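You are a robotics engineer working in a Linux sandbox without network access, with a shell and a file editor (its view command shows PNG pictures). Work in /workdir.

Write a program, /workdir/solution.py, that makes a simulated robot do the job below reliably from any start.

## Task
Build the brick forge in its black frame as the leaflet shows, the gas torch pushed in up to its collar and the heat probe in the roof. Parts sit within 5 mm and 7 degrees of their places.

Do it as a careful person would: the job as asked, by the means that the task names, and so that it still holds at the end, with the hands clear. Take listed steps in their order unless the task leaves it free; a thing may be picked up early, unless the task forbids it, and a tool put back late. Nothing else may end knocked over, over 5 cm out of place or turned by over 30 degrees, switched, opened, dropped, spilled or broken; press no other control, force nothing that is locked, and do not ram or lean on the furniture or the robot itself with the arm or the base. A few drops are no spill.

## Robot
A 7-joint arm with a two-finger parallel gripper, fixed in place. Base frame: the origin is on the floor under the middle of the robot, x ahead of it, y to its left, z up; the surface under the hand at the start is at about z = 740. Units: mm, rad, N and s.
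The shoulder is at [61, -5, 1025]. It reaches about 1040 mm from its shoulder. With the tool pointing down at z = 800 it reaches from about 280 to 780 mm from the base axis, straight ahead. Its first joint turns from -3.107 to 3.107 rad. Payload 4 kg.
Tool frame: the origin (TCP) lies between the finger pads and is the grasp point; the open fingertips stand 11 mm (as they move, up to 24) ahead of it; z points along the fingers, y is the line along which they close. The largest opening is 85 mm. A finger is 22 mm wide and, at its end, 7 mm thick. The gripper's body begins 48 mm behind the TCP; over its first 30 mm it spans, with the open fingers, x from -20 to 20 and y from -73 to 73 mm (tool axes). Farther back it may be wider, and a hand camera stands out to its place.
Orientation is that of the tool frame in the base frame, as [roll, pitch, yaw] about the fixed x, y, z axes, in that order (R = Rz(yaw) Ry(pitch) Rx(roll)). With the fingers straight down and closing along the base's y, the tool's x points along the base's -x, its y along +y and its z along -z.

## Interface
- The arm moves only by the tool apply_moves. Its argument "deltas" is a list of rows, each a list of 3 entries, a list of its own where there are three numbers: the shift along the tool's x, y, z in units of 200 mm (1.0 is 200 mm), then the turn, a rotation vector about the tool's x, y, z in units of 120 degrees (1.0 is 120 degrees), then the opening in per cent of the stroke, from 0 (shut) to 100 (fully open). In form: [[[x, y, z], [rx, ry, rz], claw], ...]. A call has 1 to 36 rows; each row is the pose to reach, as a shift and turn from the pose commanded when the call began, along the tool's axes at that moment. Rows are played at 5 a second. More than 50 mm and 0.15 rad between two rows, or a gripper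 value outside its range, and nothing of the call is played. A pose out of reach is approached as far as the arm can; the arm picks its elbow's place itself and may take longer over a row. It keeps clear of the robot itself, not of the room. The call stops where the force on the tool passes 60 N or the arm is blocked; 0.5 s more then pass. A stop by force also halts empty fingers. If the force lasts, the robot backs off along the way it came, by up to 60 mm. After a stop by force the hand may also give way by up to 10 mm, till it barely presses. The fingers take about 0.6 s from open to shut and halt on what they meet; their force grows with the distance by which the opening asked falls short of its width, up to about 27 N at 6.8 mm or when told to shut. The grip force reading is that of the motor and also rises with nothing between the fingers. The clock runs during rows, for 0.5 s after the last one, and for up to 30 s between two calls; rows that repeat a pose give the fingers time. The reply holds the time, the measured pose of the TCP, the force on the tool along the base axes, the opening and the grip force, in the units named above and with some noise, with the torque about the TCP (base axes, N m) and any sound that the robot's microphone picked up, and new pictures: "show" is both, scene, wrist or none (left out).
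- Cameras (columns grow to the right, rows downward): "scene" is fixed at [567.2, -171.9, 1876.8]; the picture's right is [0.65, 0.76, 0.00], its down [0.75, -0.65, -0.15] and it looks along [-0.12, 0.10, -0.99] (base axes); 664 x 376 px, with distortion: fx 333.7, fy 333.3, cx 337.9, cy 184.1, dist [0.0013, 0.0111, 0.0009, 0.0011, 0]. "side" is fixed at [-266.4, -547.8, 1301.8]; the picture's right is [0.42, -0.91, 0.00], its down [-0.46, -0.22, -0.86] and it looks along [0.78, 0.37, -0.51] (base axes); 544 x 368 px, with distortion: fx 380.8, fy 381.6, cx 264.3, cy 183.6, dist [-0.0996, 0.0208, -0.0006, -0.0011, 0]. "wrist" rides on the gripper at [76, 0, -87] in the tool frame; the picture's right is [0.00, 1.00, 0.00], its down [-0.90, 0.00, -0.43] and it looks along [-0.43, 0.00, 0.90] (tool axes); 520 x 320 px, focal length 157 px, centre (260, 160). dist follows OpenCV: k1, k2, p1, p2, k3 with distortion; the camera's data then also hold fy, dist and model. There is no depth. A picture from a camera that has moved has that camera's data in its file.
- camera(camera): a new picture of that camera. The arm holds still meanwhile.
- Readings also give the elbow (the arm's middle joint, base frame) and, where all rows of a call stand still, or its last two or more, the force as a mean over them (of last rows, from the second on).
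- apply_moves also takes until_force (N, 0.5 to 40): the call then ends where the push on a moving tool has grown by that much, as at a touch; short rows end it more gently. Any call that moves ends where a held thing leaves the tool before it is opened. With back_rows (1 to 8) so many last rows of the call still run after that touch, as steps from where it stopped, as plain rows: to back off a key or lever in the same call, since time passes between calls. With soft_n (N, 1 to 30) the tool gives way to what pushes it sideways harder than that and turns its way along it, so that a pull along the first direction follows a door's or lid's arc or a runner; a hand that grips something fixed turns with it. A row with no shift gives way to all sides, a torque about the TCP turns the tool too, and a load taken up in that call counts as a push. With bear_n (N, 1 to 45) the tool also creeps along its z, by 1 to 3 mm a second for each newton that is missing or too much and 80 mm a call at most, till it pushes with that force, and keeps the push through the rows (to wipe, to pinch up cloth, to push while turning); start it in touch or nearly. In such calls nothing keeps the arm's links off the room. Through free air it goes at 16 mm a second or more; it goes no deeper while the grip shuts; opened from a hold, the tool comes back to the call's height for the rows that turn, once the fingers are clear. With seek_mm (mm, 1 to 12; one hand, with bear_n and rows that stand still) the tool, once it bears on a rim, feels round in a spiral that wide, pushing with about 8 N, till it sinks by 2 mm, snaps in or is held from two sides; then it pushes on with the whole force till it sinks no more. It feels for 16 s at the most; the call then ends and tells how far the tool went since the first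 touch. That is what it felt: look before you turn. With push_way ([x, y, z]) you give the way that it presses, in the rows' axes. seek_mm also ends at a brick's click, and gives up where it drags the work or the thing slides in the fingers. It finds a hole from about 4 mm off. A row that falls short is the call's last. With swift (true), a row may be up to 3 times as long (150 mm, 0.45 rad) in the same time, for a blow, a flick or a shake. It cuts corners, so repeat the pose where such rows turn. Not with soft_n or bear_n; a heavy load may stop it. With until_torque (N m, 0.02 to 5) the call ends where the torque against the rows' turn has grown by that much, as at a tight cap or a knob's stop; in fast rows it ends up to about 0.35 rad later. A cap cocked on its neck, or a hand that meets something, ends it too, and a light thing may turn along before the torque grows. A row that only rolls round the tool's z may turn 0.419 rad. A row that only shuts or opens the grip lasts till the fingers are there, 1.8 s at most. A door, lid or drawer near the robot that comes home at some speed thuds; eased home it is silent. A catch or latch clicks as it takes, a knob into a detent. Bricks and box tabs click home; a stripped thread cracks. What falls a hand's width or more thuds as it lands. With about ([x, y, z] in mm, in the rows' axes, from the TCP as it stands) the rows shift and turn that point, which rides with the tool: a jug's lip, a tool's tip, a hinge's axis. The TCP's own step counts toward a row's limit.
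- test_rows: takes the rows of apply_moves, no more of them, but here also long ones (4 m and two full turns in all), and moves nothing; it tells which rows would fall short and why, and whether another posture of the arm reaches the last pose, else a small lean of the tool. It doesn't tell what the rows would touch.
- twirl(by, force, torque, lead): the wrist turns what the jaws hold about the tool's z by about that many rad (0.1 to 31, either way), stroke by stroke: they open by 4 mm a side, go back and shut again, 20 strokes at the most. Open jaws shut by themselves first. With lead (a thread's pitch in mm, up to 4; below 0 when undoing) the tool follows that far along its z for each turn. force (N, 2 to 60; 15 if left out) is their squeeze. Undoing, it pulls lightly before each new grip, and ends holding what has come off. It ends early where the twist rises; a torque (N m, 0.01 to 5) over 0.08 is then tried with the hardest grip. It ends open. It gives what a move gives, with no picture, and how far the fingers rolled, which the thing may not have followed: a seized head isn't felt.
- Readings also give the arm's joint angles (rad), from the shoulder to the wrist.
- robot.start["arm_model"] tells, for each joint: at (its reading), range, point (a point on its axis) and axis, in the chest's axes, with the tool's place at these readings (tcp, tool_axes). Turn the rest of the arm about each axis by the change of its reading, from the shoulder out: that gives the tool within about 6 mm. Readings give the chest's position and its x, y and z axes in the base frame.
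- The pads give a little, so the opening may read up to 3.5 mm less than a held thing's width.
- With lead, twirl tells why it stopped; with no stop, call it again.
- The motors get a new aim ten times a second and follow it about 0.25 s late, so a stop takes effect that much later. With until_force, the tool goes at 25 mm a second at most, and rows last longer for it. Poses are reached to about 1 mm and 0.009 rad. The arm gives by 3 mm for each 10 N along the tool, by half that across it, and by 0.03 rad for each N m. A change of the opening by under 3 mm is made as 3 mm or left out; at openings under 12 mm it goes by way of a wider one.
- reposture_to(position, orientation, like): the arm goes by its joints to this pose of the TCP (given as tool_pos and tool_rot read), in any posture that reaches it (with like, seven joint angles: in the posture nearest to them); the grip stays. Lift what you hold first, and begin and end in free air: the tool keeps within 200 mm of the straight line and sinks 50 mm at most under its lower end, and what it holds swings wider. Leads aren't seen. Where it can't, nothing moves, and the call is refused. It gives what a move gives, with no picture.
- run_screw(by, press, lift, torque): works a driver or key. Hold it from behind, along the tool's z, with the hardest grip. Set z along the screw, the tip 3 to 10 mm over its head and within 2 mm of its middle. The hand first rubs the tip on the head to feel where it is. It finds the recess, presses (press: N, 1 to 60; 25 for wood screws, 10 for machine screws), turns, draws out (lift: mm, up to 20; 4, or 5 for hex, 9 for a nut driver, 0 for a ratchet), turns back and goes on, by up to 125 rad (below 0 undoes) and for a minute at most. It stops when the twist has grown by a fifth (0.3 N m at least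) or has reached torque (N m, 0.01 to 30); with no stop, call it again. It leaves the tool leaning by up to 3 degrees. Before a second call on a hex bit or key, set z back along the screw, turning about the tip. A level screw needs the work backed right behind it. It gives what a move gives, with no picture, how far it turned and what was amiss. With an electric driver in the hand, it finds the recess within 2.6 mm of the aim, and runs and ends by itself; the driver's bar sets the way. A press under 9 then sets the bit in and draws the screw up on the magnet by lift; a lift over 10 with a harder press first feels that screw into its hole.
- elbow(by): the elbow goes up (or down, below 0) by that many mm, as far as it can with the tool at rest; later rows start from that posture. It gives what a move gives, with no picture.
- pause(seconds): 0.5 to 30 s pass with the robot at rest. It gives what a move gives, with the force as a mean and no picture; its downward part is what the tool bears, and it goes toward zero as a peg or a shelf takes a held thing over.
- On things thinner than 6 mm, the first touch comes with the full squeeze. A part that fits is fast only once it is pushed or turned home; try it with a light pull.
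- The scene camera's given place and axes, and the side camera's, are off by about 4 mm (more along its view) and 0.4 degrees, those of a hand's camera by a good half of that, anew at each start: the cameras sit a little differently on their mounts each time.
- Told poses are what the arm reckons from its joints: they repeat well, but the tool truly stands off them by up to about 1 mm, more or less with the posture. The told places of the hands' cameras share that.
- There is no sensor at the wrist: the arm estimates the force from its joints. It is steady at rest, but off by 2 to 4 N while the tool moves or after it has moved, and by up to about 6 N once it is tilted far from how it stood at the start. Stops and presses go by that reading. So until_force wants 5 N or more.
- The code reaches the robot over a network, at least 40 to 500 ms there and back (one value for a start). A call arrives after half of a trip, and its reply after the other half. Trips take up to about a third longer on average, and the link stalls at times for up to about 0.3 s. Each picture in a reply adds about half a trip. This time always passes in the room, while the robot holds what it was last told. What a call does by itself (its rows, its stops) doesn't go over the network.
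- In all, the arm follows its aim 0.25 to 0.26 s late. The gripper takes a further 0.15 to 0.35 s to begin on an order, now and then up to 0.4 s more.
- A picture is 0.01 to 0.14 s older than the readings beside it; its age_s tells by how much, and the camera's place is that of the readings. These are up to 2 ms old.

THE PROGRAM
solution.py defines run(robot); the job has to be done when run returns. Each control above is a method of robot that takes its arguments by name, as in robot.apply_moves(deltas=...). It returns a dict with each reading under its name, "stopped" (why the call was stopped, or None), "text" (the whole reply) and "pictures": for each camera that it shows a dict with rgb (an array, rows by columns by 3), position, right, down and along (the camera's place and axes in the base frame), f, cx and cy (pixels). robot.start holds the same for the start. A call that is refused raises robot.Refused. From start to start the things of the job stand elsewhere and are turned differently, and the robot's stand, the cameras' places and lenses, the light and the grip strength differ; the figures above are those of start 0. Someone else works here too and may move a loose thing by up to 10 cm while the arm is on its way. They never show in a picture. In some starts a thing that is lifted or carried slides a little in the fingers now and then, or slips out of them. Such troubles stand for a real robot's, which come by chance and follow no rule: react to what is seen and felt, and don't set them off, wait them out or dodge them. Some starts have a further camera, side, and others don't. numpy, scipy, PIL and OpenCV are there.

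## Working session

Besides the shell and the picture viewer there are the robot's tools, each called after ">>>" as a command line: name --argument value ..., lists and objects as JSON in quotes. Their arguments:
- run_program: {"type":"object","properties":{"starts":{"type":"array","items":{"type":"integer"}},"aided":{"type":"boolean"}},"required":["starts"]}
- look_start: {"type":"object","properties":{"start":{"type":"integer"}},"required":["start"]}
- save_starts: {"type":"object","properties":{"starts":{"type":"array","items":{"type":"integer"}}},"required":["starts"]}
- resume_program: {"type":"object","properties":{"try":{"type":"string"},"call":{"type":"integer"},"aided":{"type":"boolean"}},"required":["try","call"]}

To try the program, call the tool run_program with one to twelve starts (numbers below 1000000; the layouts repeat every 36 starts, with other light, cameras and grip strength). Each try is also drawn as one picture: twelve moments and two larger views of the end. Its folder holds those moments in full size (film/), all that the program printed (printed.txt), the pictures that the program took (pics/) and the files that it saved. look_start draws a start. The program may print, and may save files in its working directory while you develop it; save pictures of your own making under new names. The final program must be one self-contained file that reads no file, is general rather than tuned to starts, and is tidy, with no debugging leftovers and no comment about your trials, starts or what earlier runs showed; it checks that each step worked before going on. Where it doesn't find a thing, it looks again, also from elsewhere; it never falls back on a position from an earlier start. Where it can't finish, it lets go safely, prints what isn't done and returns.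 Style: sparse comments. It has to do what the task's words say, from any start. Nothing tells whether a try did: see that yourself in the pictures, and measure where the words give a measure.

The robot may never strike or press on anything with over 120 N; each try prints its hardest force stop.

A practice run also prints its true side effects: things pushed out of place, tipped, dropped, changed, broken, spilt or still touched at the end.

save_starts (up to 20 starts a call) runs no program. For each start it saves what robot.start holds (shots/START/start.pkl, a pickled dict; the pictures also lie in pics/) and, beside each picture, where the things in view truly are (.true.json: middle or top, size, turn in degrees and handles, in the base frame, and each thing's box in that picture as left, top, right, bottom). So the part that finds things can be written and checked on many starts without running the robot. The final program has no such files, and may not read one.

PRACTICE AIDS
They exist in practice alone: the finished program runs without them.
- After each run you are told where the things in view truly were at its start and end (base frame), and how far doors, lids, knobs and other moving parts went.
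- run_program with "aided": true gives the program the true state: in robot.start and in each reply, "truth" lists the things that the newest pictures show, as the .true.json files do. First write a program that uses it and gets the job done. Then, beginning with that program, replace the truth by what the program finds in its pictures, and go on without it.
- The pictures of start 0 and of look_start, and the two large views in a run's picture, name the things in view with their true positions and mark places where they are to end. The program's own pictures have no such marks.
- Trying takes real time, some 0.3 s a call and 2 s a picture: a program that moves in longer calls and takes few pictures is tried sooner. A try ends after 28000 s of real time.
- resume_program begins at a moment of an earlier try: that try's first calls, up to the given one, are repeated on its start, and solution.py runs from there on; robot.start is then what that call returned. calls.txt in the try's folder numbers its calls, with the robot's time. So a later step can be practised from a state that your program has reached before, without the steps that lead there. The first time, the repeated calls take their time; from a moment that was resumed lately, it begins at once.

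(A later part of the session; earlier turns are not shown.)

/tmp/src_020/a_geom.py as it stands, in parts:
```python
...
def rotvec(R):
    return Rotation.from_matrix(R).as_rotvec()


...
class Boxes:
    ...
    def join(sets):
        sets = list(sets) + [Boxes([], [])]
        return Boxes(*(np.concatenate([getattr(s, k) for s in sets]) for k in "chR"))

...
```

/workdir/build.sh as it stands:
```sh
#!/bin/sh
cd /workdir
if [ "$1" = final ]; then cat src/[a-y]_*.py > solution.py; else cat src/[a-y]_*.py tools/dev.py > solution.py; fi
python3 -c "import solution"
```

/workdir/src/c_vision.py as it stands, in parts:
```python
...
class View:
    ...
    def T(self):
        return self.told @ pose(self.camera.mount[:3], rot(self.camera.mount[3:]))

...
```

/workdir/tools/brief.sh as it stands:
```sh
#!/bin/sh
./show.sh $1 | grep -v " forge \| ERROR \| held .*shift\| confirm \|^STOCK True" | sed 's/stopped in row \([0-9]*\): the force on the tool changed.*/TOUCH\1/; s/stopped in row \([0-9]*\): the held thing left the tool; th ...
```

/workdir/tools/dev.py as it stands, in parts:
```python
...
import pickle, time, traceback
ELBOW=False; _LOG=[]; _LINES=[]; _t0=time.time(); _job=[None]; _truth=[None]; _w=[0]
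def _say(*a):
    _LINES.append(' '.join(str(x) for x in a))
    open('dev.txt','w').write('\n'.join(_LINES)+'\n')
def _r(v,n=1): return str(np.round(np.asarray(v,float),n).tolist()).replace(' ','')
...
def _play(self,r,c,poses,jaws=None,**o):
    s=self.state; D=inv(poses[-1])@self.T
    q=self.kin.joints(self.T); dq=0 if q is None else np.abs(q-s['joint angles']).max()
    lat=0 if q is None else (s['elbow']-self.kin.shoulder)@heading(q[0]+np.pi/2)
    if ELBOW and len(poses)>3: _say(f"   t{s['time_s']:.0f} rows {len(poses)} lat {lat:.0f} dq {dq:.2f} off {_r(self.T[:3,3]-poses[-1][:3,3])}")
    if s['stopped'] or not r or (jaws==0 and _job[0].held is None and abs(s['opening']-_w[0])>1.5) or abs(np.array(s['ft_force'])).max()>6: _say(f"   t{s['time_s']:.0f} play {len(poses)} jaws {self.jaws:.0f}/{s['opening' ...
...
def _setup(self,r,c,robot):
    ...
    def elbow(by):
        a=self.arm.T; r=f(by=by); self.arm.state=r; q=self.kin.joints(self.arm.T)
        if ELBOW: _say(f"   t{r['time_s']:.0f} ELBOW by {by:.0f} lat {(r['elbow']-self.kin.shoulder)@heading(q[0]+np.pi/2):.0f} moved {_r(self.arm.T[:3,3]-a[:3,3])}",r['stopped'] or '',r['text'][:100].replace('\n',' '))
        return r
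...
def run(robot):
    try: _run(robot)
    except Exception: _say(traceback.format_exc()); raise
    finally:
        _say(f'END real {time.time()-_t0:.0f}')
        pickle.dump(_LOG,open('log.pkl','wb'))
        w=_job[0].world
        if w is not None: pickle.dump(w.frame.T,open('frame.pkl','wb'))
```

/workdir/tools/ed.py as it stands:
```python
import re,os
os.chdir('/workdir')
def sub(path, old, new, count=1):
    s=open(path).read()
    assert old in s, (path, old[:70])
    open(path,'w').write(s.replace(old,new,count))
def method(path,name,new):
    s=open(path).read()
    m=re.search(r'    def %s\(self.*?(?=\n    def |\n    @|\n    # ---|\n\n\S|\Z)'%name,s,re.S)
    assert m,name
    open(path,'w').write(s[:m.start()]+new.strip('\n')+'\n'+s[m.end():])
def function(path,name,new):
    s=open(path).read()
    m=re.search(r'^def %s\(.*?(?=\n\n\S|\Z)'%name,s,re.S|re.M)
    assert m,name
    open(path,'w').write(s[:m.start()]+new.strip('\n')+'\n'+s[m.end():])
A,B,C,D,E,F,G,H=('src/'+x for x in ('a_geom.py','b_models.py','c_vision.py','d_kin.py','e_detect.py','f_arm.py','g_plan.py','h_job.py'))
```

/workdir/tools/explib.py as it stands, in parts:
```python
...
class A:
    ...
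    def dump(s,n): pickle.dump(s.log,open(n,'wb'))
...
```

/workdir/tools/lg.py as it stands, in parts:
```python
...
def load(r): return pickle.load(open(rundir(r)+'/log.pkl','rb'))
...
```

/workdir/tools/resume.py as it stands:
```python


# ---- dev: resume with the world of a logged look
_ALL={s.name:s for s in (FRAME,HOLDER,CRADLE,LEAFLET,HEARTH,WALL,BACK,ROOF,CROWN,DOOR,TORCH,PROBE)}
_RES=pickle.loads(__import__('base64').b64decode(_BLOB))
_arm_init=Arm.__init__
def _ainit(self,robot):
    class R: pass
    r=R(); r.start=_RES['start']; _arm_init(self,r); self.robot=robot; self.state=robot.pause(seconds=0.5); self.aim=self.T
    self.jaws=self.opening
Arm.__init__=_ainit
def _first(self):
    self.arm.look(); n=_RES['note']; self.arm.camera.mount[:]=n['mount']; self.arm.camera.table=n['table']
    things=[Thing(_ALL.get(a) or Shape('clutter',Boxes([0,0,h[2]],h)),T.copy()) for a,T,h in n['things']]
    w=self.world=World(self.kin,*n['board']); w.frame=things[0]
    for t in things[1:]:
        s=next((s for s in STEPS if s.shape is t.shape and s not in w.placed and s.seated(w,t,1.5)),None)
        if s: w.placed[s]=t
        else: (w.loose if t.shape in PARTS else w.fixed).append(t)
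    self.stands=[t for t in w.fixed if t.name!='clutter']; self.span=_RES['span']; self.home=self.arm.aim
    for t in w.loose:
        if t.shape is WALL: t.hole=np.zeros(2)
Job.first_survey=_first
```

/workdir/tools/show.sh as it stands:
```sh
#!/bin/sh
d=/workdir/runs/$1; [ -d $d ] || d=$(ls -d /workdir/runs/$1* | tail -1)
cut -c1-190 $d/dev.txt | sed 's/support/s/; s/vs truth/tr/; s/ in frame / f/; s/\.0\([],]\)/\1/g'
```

```bash
cd /workdir; cat src/e_detect.py; ls runs | tail -30
```

```text
# ---------------------------------------------------------------- finding things

CELL = 3.0
CUBE = np.array(list(itertools.product((-1, 0, 1), repeat=3)))


def grid(T, half):
    x, y = np.meshgrid(*(np.arange(-int(h / CELL), int(h / CELL) + 1) * CELL for h in half), indexing="ij")
    return apply(T, np.dstack([x, y, 0 * x]))


def face_points(half):
    """Points spread over the faces of a box, their normals, and the share of its surface that each stands for."""
    rows = []
    for k, sign in itertools.product(range(3), (-1, 1)):
        counts = [1 if j == k else 3 + int(h / 30) for j, h in enumerate(half)]
        for p in itertools.product(*((2 * np.arange(n) + 1.0) / n - 1 for n in counts)):
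            normal = np.eye(3)[k] * sign
            rows.append([*(p + normal) * half, *normal, 1 / half[k] / np.prod(counts)])
    rows = np.array(rows)
    return rows[:, :3], rows[:, 3:6], rows[:, 6] / rows[:, 6].sum()


def find_table(views):
    """The table top's pose, x away from the robot, and its half sizes."""
    P = grid(flat(300, 0, 0), (900, 1200))[::2, ::2]
    votes = sum(ok * (v - 0.3) for v, ok in (view.sample(view.like("table"), P) for view in views))
    mask = cv2.morphologyEx(np.uint8(votes > 0.2), cv2.MORPH_OPEN, np.ones((3, 3)))
    count, labels, stats, _ = cv2.connectedComponentsWithStats(mask)
    if count < 2:
        raise Trouble("no table in sight")
    area = stats[1:, cv2.CC_STAT_AREA]
    top = P[np.isin(labels, 1 + np.nonzero(area > 0.1 * area.max())[0])]
    centre, size, angle = cv2.minAreaRect(np.float32(top[:, :2]))
    yaw = np.radians(angle) + (size[0] > size[1]) * np.pi / 2
    return flat(*centre, yaw + np.pi * (np.dot(heading(yaw)[:2], centre) < 0)), np.sort(size) / 2


class Finder:
    """Finds things on a patch of the table in several views, leaving out what known things explain."""

    def __init__(self, views, T, half, known):
        self.views, self.T, self.half, self.P = views, T, half, grid(T, half)
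        self.known, self.masks, self.pixels = [], [v.open for v in views], {}
        self.taken = np.pad(np.zeros(np.array(self.P.shape[:2]) - 8, bool), 4, constant_values=True)
        for thing in known:
            self.add(thing)

    def add(self, thing):
        self.known.append(thing)
        for k, view in enumerate(self.views):
            rest = view.uncovered(thing.boxes.grown(1.5), self.masks[k])
            if thing.shape.colour:
                unlike = cv2.dilate(view.like(thing.shape.colour), np.ones((2, 2))) < 0.15
                rest |= self.masks[k] & unlike
            self.masks[k] = rest
        near = np.linalg.norm(self.P[..., :2] - thing.at[:2], axis=2) < 260
        self.taken[near] |= thing.boxes.distance(self.P[near] + 3 * EZ) == 0
        return thing

    def layer(self, k, image, z):
        if (k, z) not in self.pixels:
            uv, within = self.views[k].project(self.P + z * EZ)
            self.pixels[k, z] = np.float32(np.where(within[..., None], uv, -9))
        uv = self.pixels[k, z]
        return cv2.remap(image, uv, None, cv2.INTER_LINEAR), cv2.remap(self.masks[k], uv, None, cv2.INTER_NEAREST) > 0

    def columns(self, colour, top, levels=(), lit=True):
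        """From 0 to 1, where the views agree on the colour at the top height and at all lower levels."""
        total = weight = 0
        for k, view in enumerate(self.views):
            value, counts = self.layer(k, view.like(colour, lit), top)
            for z in levels:
                lower, ok = self.layer(k, np.maximum(view.like(colour), 0.6 - view.like("table")), z)
                value = np.where(ok, np.minimum(value, lower), value)
            w = counts * (1.6 - value)
            total, weight = total + w * value, weight + w
        return np.float32(total / (weight + 0.1))

    def match(self, image, boxes, turns=(0, np.pi), count=1, rim=0.8):
        """The best places for the boxes' footprint on the image, as (score, pose)."""
        reach = np.linalg.norm(boxes.corners()[..., :2], axis=2).max() + 9
        K = grid(np.eye(4), (reach, reach))
        d = boxes.grown(-1.5).distance(K + 2 * EZ).reshape(K.shape[:2])
        inside, ring = np.clip(1 - d / 3, 0, 1), (d > 3) & (d < 10)
        kernel = np.float32(inside / inside.sum() - rim * ring / ring.sum())
        best, angle = np.full(image.shape, -1, np.float32), np.zeros(image.shape)
        for yaw in np.arange(*turns, min(0.13, 5.5 / reach)):
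            M = cv2.getRotationMatrix2D((len(K) // 2,) * 2, np.degrees(yaw), 1)
            score = cv2.filter2D(image, -1, cv2.warpAffine(kernel, M, kernel.shape), borderType=cv2.BORDER_CONSTANT)
            angle[score > best] = yaw
            best = np.maximum(best, score)
        found = []
        for _ in range(count):
            i = np.unravel_index(best.argmax(), best.shape)
            found.append((best[i], pose(self.P[i], self.T[:3, :3] @ rot(EZ * angle[i]))))
            best[np.linalg.norm(self.P - self.P[i], axis=2) < 0.6 * reach] = -1
        return found

    def settle(self, thing, tie=STANDING, reaches=(3, 2, 1.5)):
        fit([thing], [tie], self.views, self.known, reaches)
        return support(thing, self.views, self.known)

    def fixture(self, shape, footprint, top, levels=(), turns=(0, np.pi), colour=None):
        image = self.columns(colour or shape.colour, top, levels, lit=False) * ~self.taken
        score, T = self.match(image, footprint, turns)[0]
        if score < 0.15:
            return None
        thing = Thing(shape, T)
        self.settle(thing, spread((4, 4, 0.02), (1e-4, 1e-4, 0.05)))
        return self.add(thing)

    def candidates(self, shape, rest, count):
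        height = 2 * rest[2, 3]
        image = self.columns(shape.colour, height - 1, (2, height / 2)) * ~self.taken
        found = [(score, Thing(shape, T @ rest)) for score, T in self.match(image, shape.boxes.at(rest), count=count)]
        found = [(score, self.settle(thing), thing) for score, thing in found if score > 0.3]
        return [(score + 0.5 * edges, edges, thing) for score, edges, thing in found]

    def missing(self, shape):
        return PARTS[shape] - sum(t.shape is shape for t in self.known)

    def bricks(self, shape, attitudes=3, sure=0.0):
        """The missing bricks that rest on the table, upright or, with more attitudes, on any face."""
        options, found = [], []
        for rest in shape.rests[:attitudes]:
            if sum(score > 1.0 for score, _, _ in options) < self.missing(shape):
                options += self.candidates(shape, rest, self.missing(shape) + 1)
        for score, edges, thing in sorted(options, key=lambda o: -o[0]):
            if score > 0.78 and edges > sure and self.missing(shape) and self.room_for(thing):
                found.append(self.add(thing))
        return found

    def anywhere(self, shape):
        if not shape.is_round:
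            return self.tumbled(shape) or self.bricks(shape)
        return self.turned_part(shape)

    def evidence(self, colour):
        """For each view and pixel: how well a side fits there, how well a top does, and how far known things are."""
        solid, images = Boxes.join(t.boxes for t in self.known), []
        for view, mask in zip(self.views, self.masks):
            like, lit = view.like(colour), view.like(colour, True)
            side, top = np.where(mask, [1.6 * like - 1, 0.7 * lit + 1.1 * like - 1], [like - 1, 0.5 * lit + 0.6 * like - 1])
            images.append(np.dstack([side, top, view.depths(solid)]))
        return images

    def weigh(self, images, P):
        """For each view the evidence for a side and a top at the points, and the way to the camera."""
        for view, image in zip(self.views, images):
            values, ok = view.sample(image, P)
            ray = view.T[:3, 3] - P
            far = np.linalg.norm(ray, axis=-1)
            ok &= far < values[..., 2] + 1
            yield values[..., 0] * ok, values[..., 1] * ok, ray / far[..., None]

    def tumbled(self, shape):
        """A brick in any attitude: random steps fit its faces to its colour, from where the views agree on that."""
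        images, rng, half = self.evidence(shape.colour), np.random.default_rng(0), shape.boxes.h[0]
        lattice = self.P[::3, ::3, None] + np.arange(5, 190, 3 * CELL)[:, None] * EZ
        agreed = ndimage.gaussian_filter(sum(np.maximum(side, top) for side, top, _ in self.weigh(images, lattice)), 1.2)
        centres = []
        for _ in range(3):
            peak = lattice.reshape(-1, 3)[agreed.argmax()]
            agreed[np.linalg.norm(lattice - peak, axis=-1) < 60] = -np.inf
            centres += [peak] * 16
        Q, N, area = face_points(half)
        c, R = np.array(centres), Rotation.from_quat(rng.normal(size=(len(centres), 4))).as_matrix()
        for size in np.geomspace(1, 0.05, 40):
            d = rng.normal(size=(16, len(c), 6)) * size * (np.arange(16) > 0)[:, None, None]
            turns = Rotation.from_rotvec((d[..., 3:] * 0.006 * (half + 25)).reshape(-1, 3)).as_matrix()
            c, R = c + 13 * d[..., :3], R @ turns.reshape(16, -1, 3, 3)
            P, normals = c[..., None, :] + Q @ R.swapaxes(2, 3), N @ R.swapaxes(2, 3)
            up = np.clip((normals[..., 2] - 0.5) / 0.3, 0, 1)
            scores = sum((side + up * (top - side)) * np.maximum((normals * ray).sum(-1), 0)
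                         for side, top, ray in self.weigh(images, P))
            scores = (scores - np.maximum(TABLE - P[..., 2], 0)) @ area
            chains = np.argsort(-scores.max(0))[:int(10 + 50 * size)]
            c, R = (x[scores.argmax(0)[chains], chains] for x in (c, R))
        return self.best_of([Thing(shape, pose(*start)) for start in zip(c, R)])

    def best_of(self, things):
        """Fits each of the guesses to the edges, and gives the best if it is good enough."""
        tries = [(self.settle(t, FREE, (4, 3, 2, 1.5, 1.5)) + 0.3 * agreement(t, self.views, self.known), t) for t in things]
        score, thing = max((t for t in tries if self.room_for(t[1])), key=lambda t: t[0], default=(0, None))
        return [self.add(thing)] if score > 0.92 else []

    def room_for(self, thing):
        """Whether the thing can lie there: over the table, in nothing else, and not in mid-air."""
        gap = thing.boxes.gap(Boxes.join(t.boxes for t in self.known))
        over = (np.abs(apply(inv(self.T), thing.at)[:2]) < self.half).all()
        return over and gap > -5 and (gap < 5 or thing.boxes.corners()[..., 2].min() < TABLE + 60)

    def marks(self, shape, centres, ways):
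        """How well the colours along a turned shape match the views, for each of its centres and ways."""
        total = 0
        for colour, xs, side, weight in shape.marks:
            P = centres[:, None] + ways[:, None] * np.array(xs)[:, None]
            if side:
                beside = side * unit(np.cross(EZ, ways))[:, None]
                P = np.concatenate([P + beside, P - beside], 1)
            seen = [v.sample(v.like(colour), P, mask) for v, mask in zip(self.views, self.masks)]
            value, count = sum((v * ok).sum(1) for v, ok in seen), sum(ok.sum(1) for _, ok in seen)
            total = total + weight * (value + 0.2 * len(xs)) / (count + 0.5 * len(xs))
        return total

    def turned_part(self, shape):
        """The torch or the probe, in any attitude: first its bright end, then the way it points."""
        colour, xs = shape.marks[0][:2]
        disc = Boxes([0, 0, 0], [11, 11, 9])
        inner = cv2.erode(np.ones(self.taken.shape, np.uint8), np.ones((21, 21)), borderValue=0)
        ends = [(score, T[:3, 3] + z * EZ) for z in (13, 20, 28, 36, 45, 56, 70, 85, 108, 140, 162)
                for score, T in self.match(self.columns(colour, z, lit=False) * inner, disc, (0, 0.1), 4, 1.6)]
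        ways = np.array([heading(a) * np.cos(b) + EZ * np.sin(b) for a in np.arange(0, 6.28, 0.07)
                         for b in (*np.arange(-0.6, 0.61, 0.1), -1.0, -1.5)])
        x, r = shape.profile.T
        tries = []
        for _, p in sorted(ends, key=lambda e: -e[0])[:16]:
            centres = p - ways * np.mean(xs)
            above = (centres[:, 2:] + ways[:, 2:] * x - np.sqrt(1 - ways[:, 2:] ** 2) * r).min(1) > TABLE - 7
            if above.any():
                scores = self.marks(shape, centres[above], ways[above])
                way = ways[above][scores.argmax()]
                T = facing(p - way * np.mean(xs), np.cross(way, np.cross(EZ, way)), way)
                tries.append((scores.max(), Thing(shape, T)))
        tries = [(score + edges, thing) for score, guess in sorted(tries, key=lambda t: -t[0])[:3] if score > 0.45
                 for edges, thing in self.attitudes(guess) if edges > 0.45]
        score, thing = max(tries, key=lambda t: t[0], default=(0, None))
        return [self.add(thing)] if score > 1.15 else []

    def attitudes(self, thing):
        """The turned thing fitted freely and fitted as it rests on the table, which is likelier where nothing props it."""
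        yield self.settle(thing, spread(5.0, 0.1)), thing
        twin = Thing(thing.shape, flat(*thing.at[:2], azimuth(thing.T[:3, 0])) @ thing.shape.rests[0])
        edges = self.settle(twin, spread((5, 5, 0.02), (1e-4, 1e-4, 0.1)), (4, 3, 2, 1.5))
        yield edges + 0.1 * (twin.boxes.gap(Boxes.join(t.boxes for t in self.known)) > 2), twin

    def cradle(self, torch):
        """The torch's stand; a torch that lies level and high beside the frame hides it."""
        if torch and abs(torch.at[2] - TABLE - CRADLED) < 7 and abs(torch.T[2, 0]) < 0.1:
            thing = Thing(CRADLE, flat(*apply(torch.T, 2 * EX)[:2], azimuth(torch.T[:3, 0]) + np.pi / 2))
            if self.room_for(thing):
                return self.add(thing)
        return self.fixture(CRADLE, CRADLE.boxes, 8)

    def leftovers(self):
        """Whatever else lies on the table, as rough boxes."""
        total = weight = 0
        for k, view in enumerate(self.views):
            for z in (2, 13):
                value, ok = self.layer(k, view.like("table"), z)
                total, weight = total + value * ok, weight + ok
        mask = np.uint8((total < 0.12 * weight) & (weight >= 3) & ~self.taken)
        count, labels = cv2.connectedComponents(cv2.morphologyEx(mask, cv2.MORPH_OPEN, np.ones((8, 8))))
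        found = []
        for k in range(1, count):
            centre, size, angle = cv2.minAreaRect(np.float32(self.P[labels == k][:, :2]))
            white = self.columns("steel", 13, lit=False)[labels == k].mean() > 0.4
            height = 70 if white else 36
            shape = Shape("clutter", Boxes([0, 0, height / 2], [size[0] / 2 + 2, size[1] / 2 + 2, height / 2]))
            found.append(Thing(shape, flat(*centre, np.radians(angle))))
        return found


def hole_signs(thing, axis, radius, views, scene):
    """How unlike their surroundings the middles of the two faces across the axis look, times a weight; that weight."""
    others = Boxes.join(t.boxes for t in scene if t is not thing)
    circle = np.roll([(0, np.cos(a), np.sin(a)) for a in np.arange(12) * np.pi / 6], axis, 1)
    total = np.zeros(2)
    for view in views:
        eye = apply(inv(thing.T), view.T[:3, 3])
        face = np.eye(3)[axis] * np.sign(eye) * thing.shape.boxes.h[0]
        weight = unit(eye - face)[axis] * np.sign(eye[axis]) - 0.1
        P = apply(thing.T, face + np.concatenate([circle * r for r in (0.3 * radius, 0.6 * radius, radius + 9)]))
        tone, ok = view.sample(view.tone, P)
        if weight > 0 and ok.all() and not others.hide(view.T[:3, 3], P).any():
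            total += weight * np.array([np.abs(tone[:24] - np.median(tone[24:], 0))[:, :2].sum(1).mean(), 1])
    return total


def note_holes(thing, views, scene):
    """Gathers the signs of a wall's hole, and rolls the square roof brick so that its z axis follows its hole."""
    if thing.shape is WALL:
        thing.hole = thing.hole + hole_signs(thing, 1, 13.5, views, scene)
    elif thing.shape is CROWN:
        x, z = (hole_signs(thing, axis, 6, views, scene) for axis in (0, 2))
        if (x[0] - 0.1 * x[1]) - (z[0] - 0.1 * z[1]) > 0.02:
            thing.T = thing.T @ pose(R=rot(EY * np.pi / 2))


def shows_through(thing, views, scene):
    """Whether the views show the edges of neighbours that the thing would hide if it were there."""
    others, good, total = [t for t in scene if t is not thing], 0, 0
    for other in (t for t in others if t.shape.colour and np.linalg.norm(t.at - thing.at) < 160):
        screen = Boxes.join(t.boxes for t in others if t is not other).grown(-0.3)
        for view in views:
            P, D, N = view.seen(other, screen)
            hidden = thing.boxes.grown(-4).hide(view.T[:3, 3], P)
            good, total = good + view.on_edges(P[hidden], D[hidden], N[hidden]), total + hidden.sum()
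    return good > 0.55 * (total + 15 * len(views))


def stays(thing, views, scene):
    """Whether the views show the thing where it was."""
    twin, others = Thing(thing.shape, thing.T), [t for t in scene if t is not thing]
    fit([twin], [spread(1.0, 0.01)], views, others, (2, 1.5))
    return support(twin, views, others) + 0.3 * agreement(twin, views, others) > 0.88 \
        and not shows_through(twin, views, others)


def agreement(thing, views, scene, credit=0):
    """The share of the thing's inside in sight that has its colours; so many points are taken on credit."""
    if not thing.shape.is_round:
        marks = [(thing.shape.colour, CUBE * (thing.shape.boxes.h[0] - 4))]
    else:
        marks = [(colour, np.outer(xs, EX)) for colour, xs, side, _ in thing.shape.marks if not side]
    others = Boxes.join(t.boxes for t in scene if t is not thing)
    good = total = credit
    for view, (colour, P) in itertools.product(views, marks):
        P = apply(thing.T, P)
        value, ok = view.sample(np.maximum(view.like(colour), 0.6 - view.like("table")), P)
        ok &= ~others.hide(view.T[:3, 3], P)
        good, total = good + value[ok].sum(), total + ok.sum()
    return good / (total + 0.5)


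def track_held(thing, pads, view, scene):
    """Fits a held thing anew; tells whether it could be made out. The pads' x axis points down, z is their normal.

    Sliding down is the likeliest change, swivelling and sliding sideways need more of the picture to speak for them."""
    guess = thing.T

    def trial(down, aside=0, angle=0, play=(0.6, 0.4, 0.03), reaches=()):
        thing.T = pads @ pose((down, aside, 0), rot(EZ * angle)) @ inv(pads) @ guess
        tie = spread((*play[:2], 0.4), (0.005, 0.005, play[2]), pads[:3, :3], pads[:3, 3] - thing.at)
        fit([thing], [tie], [view], scene, reaches)
        good, total = edge_count(thing, [view], scene)
        D = inv(pads) @ thing.T @ inv(guess) @ pads
        change = np.array([*D[:2, 3], rotvec(D[:3, :3])[2]]) / (1.5, 1.0, 0.04)
        return (good - 1.5 * (total - good)) / 4 - np.log(1 + change ** 2) @ (0.8, 1.5, 1.5), good / (total + 3), thing.T

    slides = sorted(range(-3, 20), key=lambda down: -trial(down)[0])[:2]
    tries = [trial(down, reaches=(3, 2, 1.5, 1.5)) for down in {0, *slides}]
    tries += [trial(slides[0], play=(3, 3, 0.1), reaches=(6, 4, 2, 1.5))]
    half = np.abs(thing.shape.boxes.corners() @ guess[:3, :3].T @ pads[:3, 1]).max()
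    sideways = max(np.outer(np.arange(6, half + 9, 1.5), (1, -1)).ravel(), key=lambda aside: trial(0, aside)[0])
    tries += [trial(0, sideways, play=(1, 2, 0.03), reaches=(3, 2, 1.5, 1.5))]
    offsets = ((0, 0), (9, 0), (18, 0), (0, 9), (0, -9), (0, 24), (0, -24))
    for angle, offset in itertools.product((0, 0.15, -0.15, 0.35, -0.35), offsets):
        if max(tries, key=lambda t: t[0])[1] < 0.75:
            tries.append(trial(*offset, angle, (6, 6, 0.2), (12, 8, 5, 3, 2, 1.5)))
    _, share, thing.T = max(tries, key=lambda t: t[0])
    seen = share > 0.5 and agreement(thing, [view], scene, 3) > (0.5 if thing.shape.is_round else 0.65)
    thing.T = thing.T if seen else guess
    return seen


def strange_spots(view, about, world):
    """Where the view shows, near the point, something on the table that no known thing explains."""
    P = grid(flat(*about[:2], 0), (135, 135))
    mask = view.uncovered(Boxes.join(t.boxes for t in world.things).grown(6), view.open)
    value, ok = view.sample(view.like("table"), P, mask)
    ok &= (np.abs(apply(inv(world.table), P)[..., :2]) < world.half - 20).all(2)
    odd = cv2.morphologyEx(np.uint8(ok & (value < 0.1)), cv2.MORPH_OPEN, np.ones((4, 4)))
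    count, labels, stats, _ = cv2.connectedComponentsWithStats(odd)
    return [P[labels == k].mean(0) for k in range(1, count) if stats[k, cv2.CC_STAT_AREA] > 50]
020_start16
020_start17
020_start20
020_start21
020_start23
020_start25
020_start26
020_start27
020_start28
020_start30
021_start10
021_start14
021_start16
021_start2
021_start22
021_start30
021_start32
021_start33
021_start35
021_start7
022_start10
022_start12
022_start15
022_start24
022_start29
022_start31
022_start34
022_start36
022_start37
022_start40
```

```bash
cd /workdir/tools; ./brief.sh 022_start36 | tail -50; echo ------; ./brief.sh 022_start34 | head -60; tail -30 ../runs/022_start36/calls.txt
```

```text
  ANYWHERE heat probe ('[663,-235,750]', '[-0.13,-0,0.99]', np.float64(0.82), 'tr [1,-0.3,0.4] tilt 82')
  ANYWHERE gas torch ('[389,-313,759]', '[-0.03,-0,1]', np.float64(0.83), 'tr [-0.4,-0.8,-0.3] tilt 2')
FRAME [554.6,-187.7,740] -45.0 moved [-0.6,-0.1,-0] mount [0.9,1.6,1.7,2.9,3.2,1]
MOVE heat probe -> aside c3.7 w10 o18 G [8,0,20] z [-0.14,0.13,-0.98] @78
   t83 play 1 jaws 0/10.0 [6] off [-0.1,0.4,3.1] [-1,-0,-3] F [-1,1,1] TOUCH1
MOVE hearth slab -> hearth slab c0.9 w55.0 o81 G [0,0,17] z [0,-0,-1] @123
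MOVE wall -> plain wall c0.4 w32.0 o50 G [0,0,33] z [0,0,-1] @159
   t148 play 6 jaws 0/32.0 [9] off [-6.8,-8.1,24] [5,9,11] F [-1,0,-2] TOUCH5
   t163 play 6 jaws 0/32.0 [9] off [-1.1,-1.2,2.9] [-0,-8,-2] F [-3,-3,-2] TOUCH6
   t178 play 6 jaws 0/32.0 [9] off [-7.8,-7.3,23.8] [3,9,11] F [-3,-0,-2] TOUCH4
MOVE wall -> drilled wall c0.4 w32.0 o58 G [0,0,33] z [-0,0,-1] @240
MOVE back -> back c0.6 w32.0 o58 G [0,0,33] z [0,0,-1] @280
MOVE roof -> back roof c0.6 w48.0 o74 G [0,-1,17] z [0.07,0.1,-0.99] @311
MOVE roof -> front roof c0.4 w48.0 o74 G [0,0,9] z [-0,0,-1] @332
TROUBLE the fingers met something on their way to the roof
MOVE roof -> front roof c0.4 w48.0 o74 G [0,0,9] z [-0,-0,-1] @372
MOVE drilled roof -> drilled roof c0.9 w52.0 o78 G [0,0,33] z [-0,0,-1] @400
MOVE gas torch -> gas torch c0.2 w21 o47 G [27,0,11] z [-0.05,-0.2,-0.98] @442
MOVE heat probe -> heat probe c1.0 w28 o54 G [-47,-0,16] z [0.36,-0.34,-0.87] @500
TROUBLE the fingers met something on their way to the heat probe
MOVE heat probe -> heat probe c1.0 w28 o54 G [-47,-0,16] z [0.37,-0.33,-0.87] @538
TROUBLE the fingers met something on their way to the heat probe
MOVE heat probe -> heat probe c1.0 w28 o54 G [-47,-0,16] z [0.37,-0.33,-0.87] @578
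TROUBLE the fingers met something on their way to the heat probe
MOVE heat probe -> heat probe c1.0 w28 o54 G [-47,-0,16] z [0.37,-0.33,-0.87] @617
TROUBLE the fingers met something on their way to the heat probe
MOVE heat probe -> heat probe c1.0 w28 o54 G [-47,-0,16] z [0.37,-0.33,-0.87] @653
TROUBLE the fingers met something on their way to the heat probe
MOVE heat probe -> heat probe c1.0 w28 o54 G [-47,-0,16] z [0.37,-0.33,-0.87] @688
TROUBLE the fingers met something on their way to the heat probe
MOVE heat probe -> heat probe c1.0 w28 o54 G [-47,-0,16] z [0.37,-0.33,-0.87] @726
TROUBLE the fingers met something on their way to the heat probe
TROUBLE the heat probe could not be placed
END @740
------
  ANYWHERE heat probe ('[287,170,750]', '[-0.13,0,0.99]', np.float64(0.91), 'tr [-1,-0.6,0.4] tilt 82')
  ANYWHERE gas torch ('[495,-11,759]', '[-0.03,0,1]', np.float64(0.76), 'tr [-0.3,0.4,-4.3] tilt 6')
FRAME [474.3,260.3,740] 0.05 moved [-0.8,0.3,-0] mount [0,0.3,-1,1,5.1,2.7]
MOVE hearth slab -> hearth slab c0.9 w55.0 o81 G [0,0,17] z [-0,-0,-1] @80
MOVE wall -> plain wall c0.4 w32.0 o58 G [0,0,33] z [-0,0,-1] @124
MOVE wall -> drilled wall c4.8 w32.0 o58 G [2,0,33] z [0.35,0.25,-0.9] @157
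TROUBLE something new lies near the wall
MOVE wall -> drilled wall c4.8 w32.0 o58 G [2,0,33] z [0.35,0.25,-0.9] @183
   t177 play 1 jaws 0/36.8  off [0.6,-1,4.3] [6,-6,2] F [1,-2,4]  
   t183 play 10 jaws 0/0.0  off [8.3,132.1,-67.7] [-195,-7,-732] F [-1,-0,1] LEFT1 
TROUBLE the wall has slipped out of the fingers
TROUBLE the drilled wall cannot be reached
TROUBLE the drilled wall cannot be reached
TROUBLE the drilled wall cannot be reached
TROUBLE the drilled wall cannot be reached
TROUBLE the drilled wall cannot be reached
TROUBLE the drilled wall cannot be reached
TROUBLE the drilled wall cannot be reached
TROUBLE the drilled wall could not be placed
END @607
342 644.3 s camera
343 647.0 s apply_moves
344 647.2 s camera
345 653.0 s apply_moves
346 654.9 s elbow
347 655.0 s camera
348 658.8 s apply_moves
349 663.5 s apply_moves
350 664.7 s apply_moves
351 667.2 s apply_moves
352 671.5 s apply_moves
353 671.6 s camera
354 673.9 s apply_moves
355 676.1 s apply_moves
356 676.2 s camera
357 679.1 s apply_moves
358 679.2 s camera
359 682.1 s apply_moves
360 682.2 s camera
361 684.3 s apply_moves
362 684.4 s camera
363 687.1 s apply_moves
364 687.2 s camera
365 693.3 s apply_moves
366 695.0 s elbow
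367 695.1 s camera
368 698.8 s apply_moves
369 703.6 s apply_moves
370 705.0 s apply_moves
371 707.4 s apply_moves
```

```bash
cd /workdir/tools; ls ../runs/022_start36; ./show.sh 022_start36 | sed -n '/front roof/,$p' | head -60; sed -n 225,262p ../runs/022_start36/calls.txt; cat mkres.py
```

```text
calls.txt
dev.txt
film
film.png
frame.pkl
log.pkl
pics
printed.txt
solution.py
MOVE roof brick -> front roof brick cost 0.4 width 48.0 open 74 G [0,0,9] z [-0,0,-1] real 332
  #52 confirm roof brick [197.2,-391.2,756] moved [-0.1,-0.1,-0] s 0.85 colour 0.96 tr [-0.8,-0.2,0] tilt 0
TROUBLE the fingers met something on their way to the roof brick
STOCK True 6 ['leafl', 'probe', 'torch', 'clutt'] holes crown [[0.04,2],[3.38,4.38]]
MOVE roof brick -> front roof brick cost 0.4 width 48.0 open 74 G [0,0,9] z [-0,-0,-1] real 372
  #61 confirm roof brick [196.9,-390.8,756] moved [-0.3,0.4,-0] s 0.85 colour 0.97 tr [-1.1,0.2,-0] tilt 0
  #62 held roof brick shift [-0.2,-0.3,-0.5] turn [-1,8,-2] s 0.77 tr [-1,-0.5,-0.2] tilt 0 f[-106.5,-396.2,115.7]
  #63 held roof brick shift [0.2,-0.1,0.3] turn [-0,-10,0] s 0.85 tr [-0.5,-0.3,-0.8] tilt 1 f[-47,0.3,138.1]
  #63 forge [-0.07,-0.09,0.02] -0.4
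  #64 held roof brick shift [-0.1,0.1,0.2] turn [0,7,0] s 0.88 tr [-0,0.2,0.3] tilt 0 f[-52,0.3,112.3]
  #64 ERROR front roof brick mean [0,0.3,0.8] max [0.3,0.5,1.3] tr [-0,0.2,0.3] tilt 0
  #65 ERROR front roof brick mean [0.1,-0,0.2] max [0.4,0.2,0.4] tr [-0.2,-0,-0.3] tilt 0
  #65 ERROR front roof brick mean [0.1,-0,0.2] max [0.4,0.2,0.4] tr [-0.2,-0,-0.3] tilt 0
MOVE drilled roof brick -> drilled roof brick cost 0.9 width 52.0 open 78 G [0,0,33] z [-0,0,-1] real 400
  #66 confirm drilled roof brick [425.3,-471.8,766] moved [-0.2,0.3,-0] s 0.96 colour 0.95 tr [-0.7,-0.8,0] tilt 0
  #67 held drilled roof brick shift [0.2,0,0.5] turn [1,-5,-1] s 0.96 tr [-0.3,-0.6,0.5] tilt 0 f[112,-291,26.4]
  #68 held drilled roof brick shift [0,0,-0.4] turn [0,2,-1] s 0.96 tr [-0.5,-0.8,0.4] tilt 0 f[111.9,-291.2,126.3]
  #69 held drilled roof brick shift [0,0.1,0.1] turn [0,1,-1] s 0.84 tr [-0.3,0.1,0] tilt 0 f[0.3,0.1,164]
  #69 forge [-0.02,0.21,0] 0.0
  #70 held drilled roof brick shift [0.2,-0.1,0.2] turn [0,2,-0] s 0.89 tr [-0.6,-0.2,0.3] tilt 0 f[1,0.2,122.3]
  #70 ERROR drilled roof brick mean [1,0.2,0.8] max [1.1,0.3,1] tr [-0.6,-0.2,0.3] tilt 0
  #71 ERROR drilled roof brick mean [0.6,-0.4,0.3] max [0.7,0.6,0.8] tr [-1.2,-0.3,-0.1] tilt 0
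  #71 ERROR drilled roof brick mean [0.6,-0.4,0.3] max [0.7,0.6,0.8] tr [-1.2,-0.3,-0.1] tilt 0
MOVE gas torch -> gas torch cost 0.2 width 21 open 47 G [27,0,11] z [-0.05,-0.2,-0.98] real 442
  #72 confirm gas torch [388.6,-313,758.7] moved [0,-0.2,-0] s 0.82 colour 0.91 tr [-0.4,-1,-0.3] tilt 2
  #73 held gas torch shift [0.3,0.4,-0.4] turn [1,-10,3] s 0.77 tr [-0.3,-0.5,-0.2] tilt 2 f[-27.4,-205.7,18.7]
  #74 held gas torch shift [-0.3,0.1,-0.5] turn [0,5,0] s 0.79 tr [-0.7,-0.9,-0.1] tilt 2 f[-27.5,-206.3,119.8]
  #75 held gas torch shift [-0.6,-0.7,0.7] turn [-1,-7,-2] s 0.76 tr [-0.4,0.4,0.7] tilt 1 f[2.2,-159.2,82.7]
  #75 forge [-0.02,0.1,0.01] 1.3
  #76 held gas torch shift [0.2,-0.1,0.8] turn [-0,-2,-1] s 0.86 tr [-0.1,-0.4,1.1] tilt 0 f[0.7,-120.7,59]
  #76 ERROR gas torch mean [-0.7,0.1,1] max [0.9,0.1,1.4] tr [-0.1,-0.4,1.1] tilt 0
  #77 ERROR gas torch mean [-0.8,0.2,0.1] max [0.8,0.2,0.7] tr [-0.1,-0.2,0.2] tilt 1
  #77 ERROR gas torch mean [-0.8,0.2,0.1] max [0.8,0.2,0.7] tr [-0.1,-0.2,0.2] tilt 1
MOVE heat probe -> heat probe cost 1.0 width 28 open 54 G [-47,-0,16] z [0.36,-0.34,-0.87] real 500
  #78 confirm heat probe [74.6,-476.9,750.4] moved [-0.3,-0.3,0] s 0.93 colour 0.95 tr [-0.4,-0.9,0.4] tilt 82
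TROUBLE the fingers met something on their way to the heat probe
STOCK True 3 ['leafl', 'probe', 'torch', 'clutt'] holes crown
MOVE heat probe -> heat probe cost 1.0 width 28 open 54 G [-47,-0,16] z [0.37,-0.33,-0.87] real 538
  #85 confirm heat probe [74.4,-476.7,750.4] moved [-0.2,0.2,-0] s 0.91 colour 0.91 tr [-0.6,-0.7,0.4] tilt 82
TROUBLE the fingers met something on their way to the heat probe
STOCK True 3 ['leafl', 'probe', 'torch', 'clutt'] holes crown
MOVE heat probe -> heat probe cost 1.0 width 28 open 54 G [-47,-0,16] z [0.37,-0.33,-0.87] real 578
  #92 confirm heat probe [74.6,-477.1,750.4] moved [0.1,-0.4,0] s 0.90 colour 0.95 tr [-0.4,-1.1,0.4] tilt 82
TROUBLE the fingers met something on their way to the heat probe
STOCK True 3 ['leafl', 'probe', 'torch', 'clutt'] holes crown
MOVE heat probe -> heat probe cost 1.0 width 28 open 54 G [-47,-0,16] z [0.37,-0.33,-0.87] real 617
  #99 confirm heat probe [74.5,-477,750.4] moved [-0,0.1,-0] s 0.90 colour 0.95 tr [-0.5,-1,0.4] tilt 82
TROUBLE the fingers met something on their way to the heat probe
STOCK True 3 ['leafl', 'probe', 'torch', 'clutt'] holes crown
MOVE heat probe -> heat probe cost 1.0 width 28 open 54 G [-47,-0,16] z [0.37,-0.33,-0.87] real 653
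  #106 confirm heat probe [74.7,-476.8,750.4] moved [0.1,0.2,-0] s 0.91 colour 0.95 tr [-0.3,-0.8,0.4] tilt 82
TROUBLE the fingers met something on their way to the heat probe
STOCK True 3 ['leafl', 'probe', 'torch', 'clutt'] holes crown
MOVE heat probe -> heat probe cost 1.0 width 28 open 54 G [-47,-0,16] z [0.37,-0.33,-0.87] real 688
  #113 confirm heat probe [74.4,-477.4,750.4] moved [-0.2,-0.6,0] s 0.93 colour 0.88 tr [-0.6,-1.4,0.4] tilt 82
TROUBLE the fingers met something on their way to the heat probe
STOCK True 3 ['leafl', 'probe', 'torch', 'clutt'] holes crown
MOVE heat probe -> heat probe cost 1.0 width 28 open 54 G [-47,-0,16] z [0.37,-0.33,-0.87] real 726
  #120 confirm heat probe [74.4,-476.9,750.4] moved [-0,0.5,0] s 0.91 colour 0.95 tr [-0.6,-0.9,0.4] tilt 82
TROUBLE the fingers met something on their way to the heat probe
225 409.2 s apply_moves
226 413.6 s apply_moves
227 415.6 s apply_moves
228 415.6 s camera
229 419.4 s apply_moves
230 419.5 s camera
231 424.1 s apply_moves
232 427.1 s apply_moves
233 428.8 s elbow
234 431.6 s apply_moves
235 433.8 s apply_moves
236 433.9 s camera
237 439.0 s apply_moves
238 439.1 s camera
239 442.1 s apply_moves
240 443.7 s apply_moves
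241 443.8 s camera
242 447.4 s apply_moves
243 449.3 s elbow
244 451.9 s apply_moves
245 453.0 s elbow
246 453.1 s camera
247 455.8 s apply_moves
248 456.7 s elbow
249 461.4 s apply_moves
250 462.8 s apply_moves
251 465.2 s apply_moves
252 469.4 s apply_moves
253 469.5 s camera
254 471.9 s apply_moves
255 474.1 s apply_moves
256 474.2 s camera
257 477.1 s apply_moves
258 477.2 s camera
259 480.3 s apply_moves
260 480.4 s camera
261 482.5 s apply_moves
262 482.6 s camera
"""mkres.py run look [extra code]: builds a solution.py that resumes with that look's world"""
from lg import *
import base64,subprocess
r,i=sys.argv[1],int(sys.argv[2]); L=load(r); v,things,n=state(L,i)
s=rundir(r).split('start')[-1]; st=pickle.load(open(f'/workdir/shots/{s}/start.pkl','rb'))
class R: start=st
j=Job(R); span=j.table_span()
st=dict(st,pictures={'wrist':st['pictures']['wrist']})
subprocess.run(['/workdir/build.sh'])
open('/workdir/solution.py','a').write('\n_BLOB=%r\n'%base64.b64encode(pickle.dumps(dict(start=st,note=n,span=span)))+open('/workdir/tools/resume.py').read()+'\n'+(sys.argv[3] if len(sys.argv)>3 else ''))
cams=[l.split()[0] for l in open(rundir(r)+'/calls.txt') if 'camera' in l]; print('call',cams[i])
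```

```bash
cd /workdir; grep camera runs/022_start36/calls.txt | sed -n '53p;79p'; sed -n 160,175p runs/022_start36/calls.txt; sed -n 236,252p runs/022_start36/calls.txt; cat > solution.py <<'E'
def run(robot):
    s = robot.start
    print(s["text"])
    import numpy as np
    for k in range(2):
        r = robot.pause(seconds=1.0)
        print(r["tool_pos"], r["tool_rot"], r["ft_force"])
E
python3 - <<'E'
import pickle,numpy as np
L=pickle.load(open('/workdir/runs/022_start36/log.pkl','rb'))
print(L[78]['tool'].round(3), L[52]['tool'].round(3))
E
```

```text
160 292.9 s camera
246 453.1 s camera
160 292.9 s camera
161 295.1 s apply_moves
162 299.2 s apply_moves
163 300.6 s apply_moves
164 303.0 s apply_moves
165 306.5 s apply_moves
166 309.5 s apply_moves
167 312.5 s apply_moves
168 313.4 s elbow
169 313.5 s camera
170 316.2 s apply_moves
171 318.6 s apply_moves
172 318.7 s camera
173 321.4 s apply_moves
174 323.8 s apply_moves
175 323.9 s camera
236 433.9 s camera
237 439.0 s apply_moves
238 439.1 s camera
239 442.1 s apply_moves
240 443.7 s apply_moves
241 443.8 s camera
242 447.4 s apply_moves
243 449.3 s elbow
244 451.9 s apply_moves
245 453.0 s elbow
246 453.1 s camera
247 455.8 s apply_moves
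248 456.7 s elbow
249 461.4 s apply_moves
250 462.8 s apply_moves
251 465.2 s apply_moves
252 469.4 s apply_moves
[[ 6.380e-01 -6.800e-01  3.620e-01  7.200e+00]
 [-5.910e-01 -7.340e-01 -3.360e-01 -4.142e+02]
 [ 4.940e-01  0.000e+00 -8.690e-01  8.617e+02]
 [ 0.000e+00  0.000e+00  0.000e+00  1.000e+00]] [[ 5.440e-01  8.390e-01  4.000e-03  1.992e+02]
 [ 8.390e-01 -5.440e-01 -2.000e-03 -3.930e+02]
 [-0.000e+00  5.000e-03 -1.000e+00  8.541e+02]
 [ 0.000e+00  0.000e+00  0.000e+00  1.000e+00]]
```

>>> resume_program --try "022_start36" --call 249 --aided true

```text
start 36: the program ran to its end; ended at 465 s after 2 calls; force stops 0; side effects: none; picture: runs/023_start36/film.png
truly, at the start (base frame, mm): hearth slab middle [733.0, -150.0, 751.0], turned 93.0 degrees; plain wall brick middle [535.0, -14.0, 778.0], turned -84.0 degrees; drilled wall brick middle [739.0, 125.0, 778.0], turned 141.0 degrees; back brick middle [416.0, -110.0, 770.0], turned 17.0 degrees; roof brick middle [789.0, 25.0, 756.0], turned 55.0 degrees; door brick middle [248.0, -266.0, 781.0], turned 133.0 degrees; roof brick middle [198.0, -391.0, 756.0], turned -123.0 degrees; door brick middle [309.0, -223.0, 781.0], turned -25.0 degrees; drilled roof brick middle [426.0, -471.0, 766.0], turned -108.0 degrees; gas torch middle [389.0, -312.0, 759.0], turned 78.0 degrees; heat probe middle [662.0, -235.0, 750.0], turned 154.0 degrees
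truly, at the end (base frame, mm): hearth slab middle [556.0, -188.0, 765.0], turned 45.0 degrees; plain wall brick middle [587.0, -157.0, 798.0], turned 45.0 degrees; drilled wall brick middle [524.0, -220.0, 798.0], turned -135.0 degrees; back brick middle [599.0, -230.0, 806.0], turned -135.0 degrees; roof brick middle [593.0, -225.0, 852.0], turned 45.0 degrees; door brick middle [248.0, -266.0, 781.0], turned 133.0 degrees; roof brick middle [519.0, -151.0, 852.0], turned -135.0 degrees; door brick middle [309.0, -223.0, 781.0], turned -25.0 degrees; drilled roof brick middle [556.0, -188.0, 862.0], turned -135.0 degrees; gas torch middle [470.0, -273.0, 798.0], turned -135.0 degrees; heat probe middle [75.0, -476.0, 750.0], turned -124.0 degrees
time_s: 461.4
tool_pos: [44.4, -449.8, 770.6]
tool_rot: [-3.14, -0.517, -0.729]
ft_force: [-0.6, 0.8, 0.5]
wrist_torque: [-0.02, -0.17, 0.09]
opening: 54.3
finger_force: 0.1
joint angles: [-2.314, 0.819, -0.55, 2.103, -0.674, 0.148, 1.887]
elbow: [-150.9, -220.0, 1314.9]
joints allow a turn about the tool's z of: [5.585, -3.142]
chest position: [0.1, -0.2, 1024.9]
chest axes: [[1.0, 0.0, 0.0], [0.0, 1.0, 0.0], [0.0, 0.0, 1.0]]
[44.0, -449.7, 770.9] [-3.14, -0.517, -0.729] [-0.6, 0.9, 0.5]
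[44.1, -449.7, 770.9] [-3.14, -0.517, -0.729] [-0.6, 0.7, 0.5]
```

>>> resume_program --try "022_start36" --call 162 --aided true

```text
start 36: the program ran to its end; ended at 302 s after 2 calls; force stops 0; side effects: none; picture: runs/024_start36/film.png
truly, at the start (base frame, mm): hearth slab middle [733.0, -150.0, 751.0], turned 93.0 degrees; plain wall brick middle [535.0, -14.0, 778.0], turned -84.0 degrees; drilled wall brick middle [739.0, 125.0, 778.0], turned 141.0 degrees; back brick middle [416.0, -110.0, 770.0], turned 17.0 degrees; roof brick middle [789.0, 25.0, 756.0], turned 55.0 degrees; door brick middle [248.0, -266.0, 781.0], turned 133.0 degrees; roof brick middle [198.0, -391.0, 756.0], turned -123.0 degrees; door brick middle [309.0, -223.0, 781.0], turned -25.0 degrees; drilled roof brick middle [426.0, -471.0, 766.0], turned -108.0 degrees; gas torch middle [389.0, -312.0, 759.0], turned 78.0 degrees; heat probe middle [662.0, -235.0, 750.0], turned 154.0 degrees
truly, at the end (base frame, mm): hearth slab middle [556.0, -188.0, 765.0], turned 45.0 degrees; plain wall brick middle [587.0, -157.0, 798.0], turned 45.0 degrees; drilled wall brick middle [524.0, -220.0, 798.0], turned -135.0 degrees; back brick middle [599.0, -230.0, 806.0], turned -135.0 degrees; roof brick middle [593.0, -225.0, 852.0], turned 45.0 degrees; door brick middle [248.0, -266.0, 781.0], turned 133.0 degrees; roof brick middle [198.0, -391.0, 756.0], turned -123.0 degrees; door brick middle [309.0, -223.0, 781.0], turned -25.0 degrees; drilled roof brick middle [426.0, -471.0, 766.0], turned -108.0 degrees; gas torch middle [389.0, -312.0, 759.0], turned 78.0 degrees; heat probe middle [75.0, -476.0, 750.0], turned -124.0 degrees; work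 gloves middle [447.0, -733.0, 753.0], turned -126.0 degrees
time_s: 299.2
tool_pos: [199.4, -393.4, 764.7]
tool_rot: [3.136, 0.0, 0.997]
ft_force: [-0.5, 0.2, 0.7]
wrist_torque: [-0.18, 0.02, 0.07]
opening: 74.4
finger_force: 0.1
joint angles: [-1.391, 0.703, -0.225, 1.951, 0.293, 0.513, 1.958]
elbow: [103.1, -268.0, 1345.9]
joints allow a turn about the tool's z of: [6.283, -1.92]
chest position: [0.1, -0.2, 1024.9]
chest axes: [[1.0, 0.0, 0.0], [0.0, 1.0, 0.0], [0.0, 0.0, 1.0]]
[199.6, -393.2, 764.5] [3.136, 0.0, 0.997] [-1.1, 0.2, 1.0]
[199.6, -393.2, 764.4] [3.136, 0.0, 0.997] [-0.8, 0.2, 0.9]
```

```bash
cd /workdir; python3 - <<'E'
import sys; sys.path.insert(0,'tools')
from ed import *
sub('tools/dev.py',"""    if ELBOW and len(poses)>3:""","""    _OFFS.append(f"t{s['time_s']:.0f} play {len(poses)} {'held' if _job[0].held else ''} {list(o.values()) or ''} off {_r(self.T[:3,3]-poses[-1][:3,3])} {_r(1000*rotvec(D[:3,:3]),0)} at {_r(self.T[:3,3],0)} q6 {s['joint angles'][5]:.2f} {'' if r else 'SHORT'}")
    if ELBOW and len(poses)>3:""")
sub('tools/dev.py',"ELBOW=False; ","ELBOW=False; _OFFS=[]; ")
sub('tools/dev.py',"""        if ELBOW: _say(f"   t{r['time_s']:.0f} ELBOW""","""        _OFFS.append(f"t{r['time_s']:.0f} ELBOW {by:.0f} off {_r(self.arm.T[:3,3]-self.arm.aim[:3,3])}")
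        if ELBOW: _say(f"   t{r['time_s']:.0f} ELBOW""")
sub('tools/dev.py',"""        pickle.dump(_LOG,open""","""        open('offs.txt','w').write('\\n'.join(_OFFS)+'\\n')
        pickle.dump(_LOG,open""")
E
./build.sh
```

```text
(no output)
```

>>> run_program --starts '[36]' --aided true

```text
start 36: the program ran to its end; ended at 580 s after 294 calls; force stops 0; side effects: none; picture: runs/025_start36/film.png
truly, at the start (base frame, mm): hearth slab middle [733.0, -150.0, 751.0], turned 93.0 degrees; plain wall brick middle [535.0, -14.0, 778.0], turned -84.0 degrees; drilled wall brick middle [739.0, 125.0, 778.0], turned 141.0 degrees; back brick middle [416.0, -110.0, 770.0], turned 17.0 degrees; roof brick middle [789.0, 25.0, 756.0], turned 55.0 degrees; door brick middle [248.0, -266.0, 781.0], turned 133.0 degrees; roof brick middle [198.0, -391.0, 756.0], turned -123.0 degrees; door brick middle [309.0, -223.0, 781.0], turned -25.0 degrees; drilled roof brick middle [426.0, -471.0, 766.0], turned -108.0 degrees; gas torch middle [389.0, -312.0, 759.0], turned 78.0 degrees; heat probe middle [662.0, -235.0, 750.0], turned 154.0 degrees
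truly, at the end (base frame, mm): hearth slab middle [555.0, -188.0, 765.0], turned 45.0 degrees; plain wall brick middle [587.0, -155.0, 798.0], turned 45.0 degrees; drilled wall brick middle [524.0, -219.0, 798.0], turned -135.0 degrees; back brick middle [599.0, -230.0, 806.0], turned 45.0 degrees; roof brick middle [593.0, -225.0, 852.0], turned 45.0 degrees; door brick middle [458.0, -148.0, 795.0], turned 45.0 degrees; roof brick middle [519.0, -150.0, 852.0], turned 45.0 degrees; door brick middle [516.0, -90.0, 795.0], turned -135.0 degrees; drilled roof brick middle [556.0, -188.0, 862.0], turned -135.0 degrees; gas torch middle [470.0, -273.0, 798.0], turned -135.0 degrees; heat probe middle [556.0, -189.0, 868.0], turned 127.0 degrees; leaflet middle [748.0, -473.0, 873.0], turned -136.0 degrees
heat probe: the heat probe is not where it was
the forge is built
```

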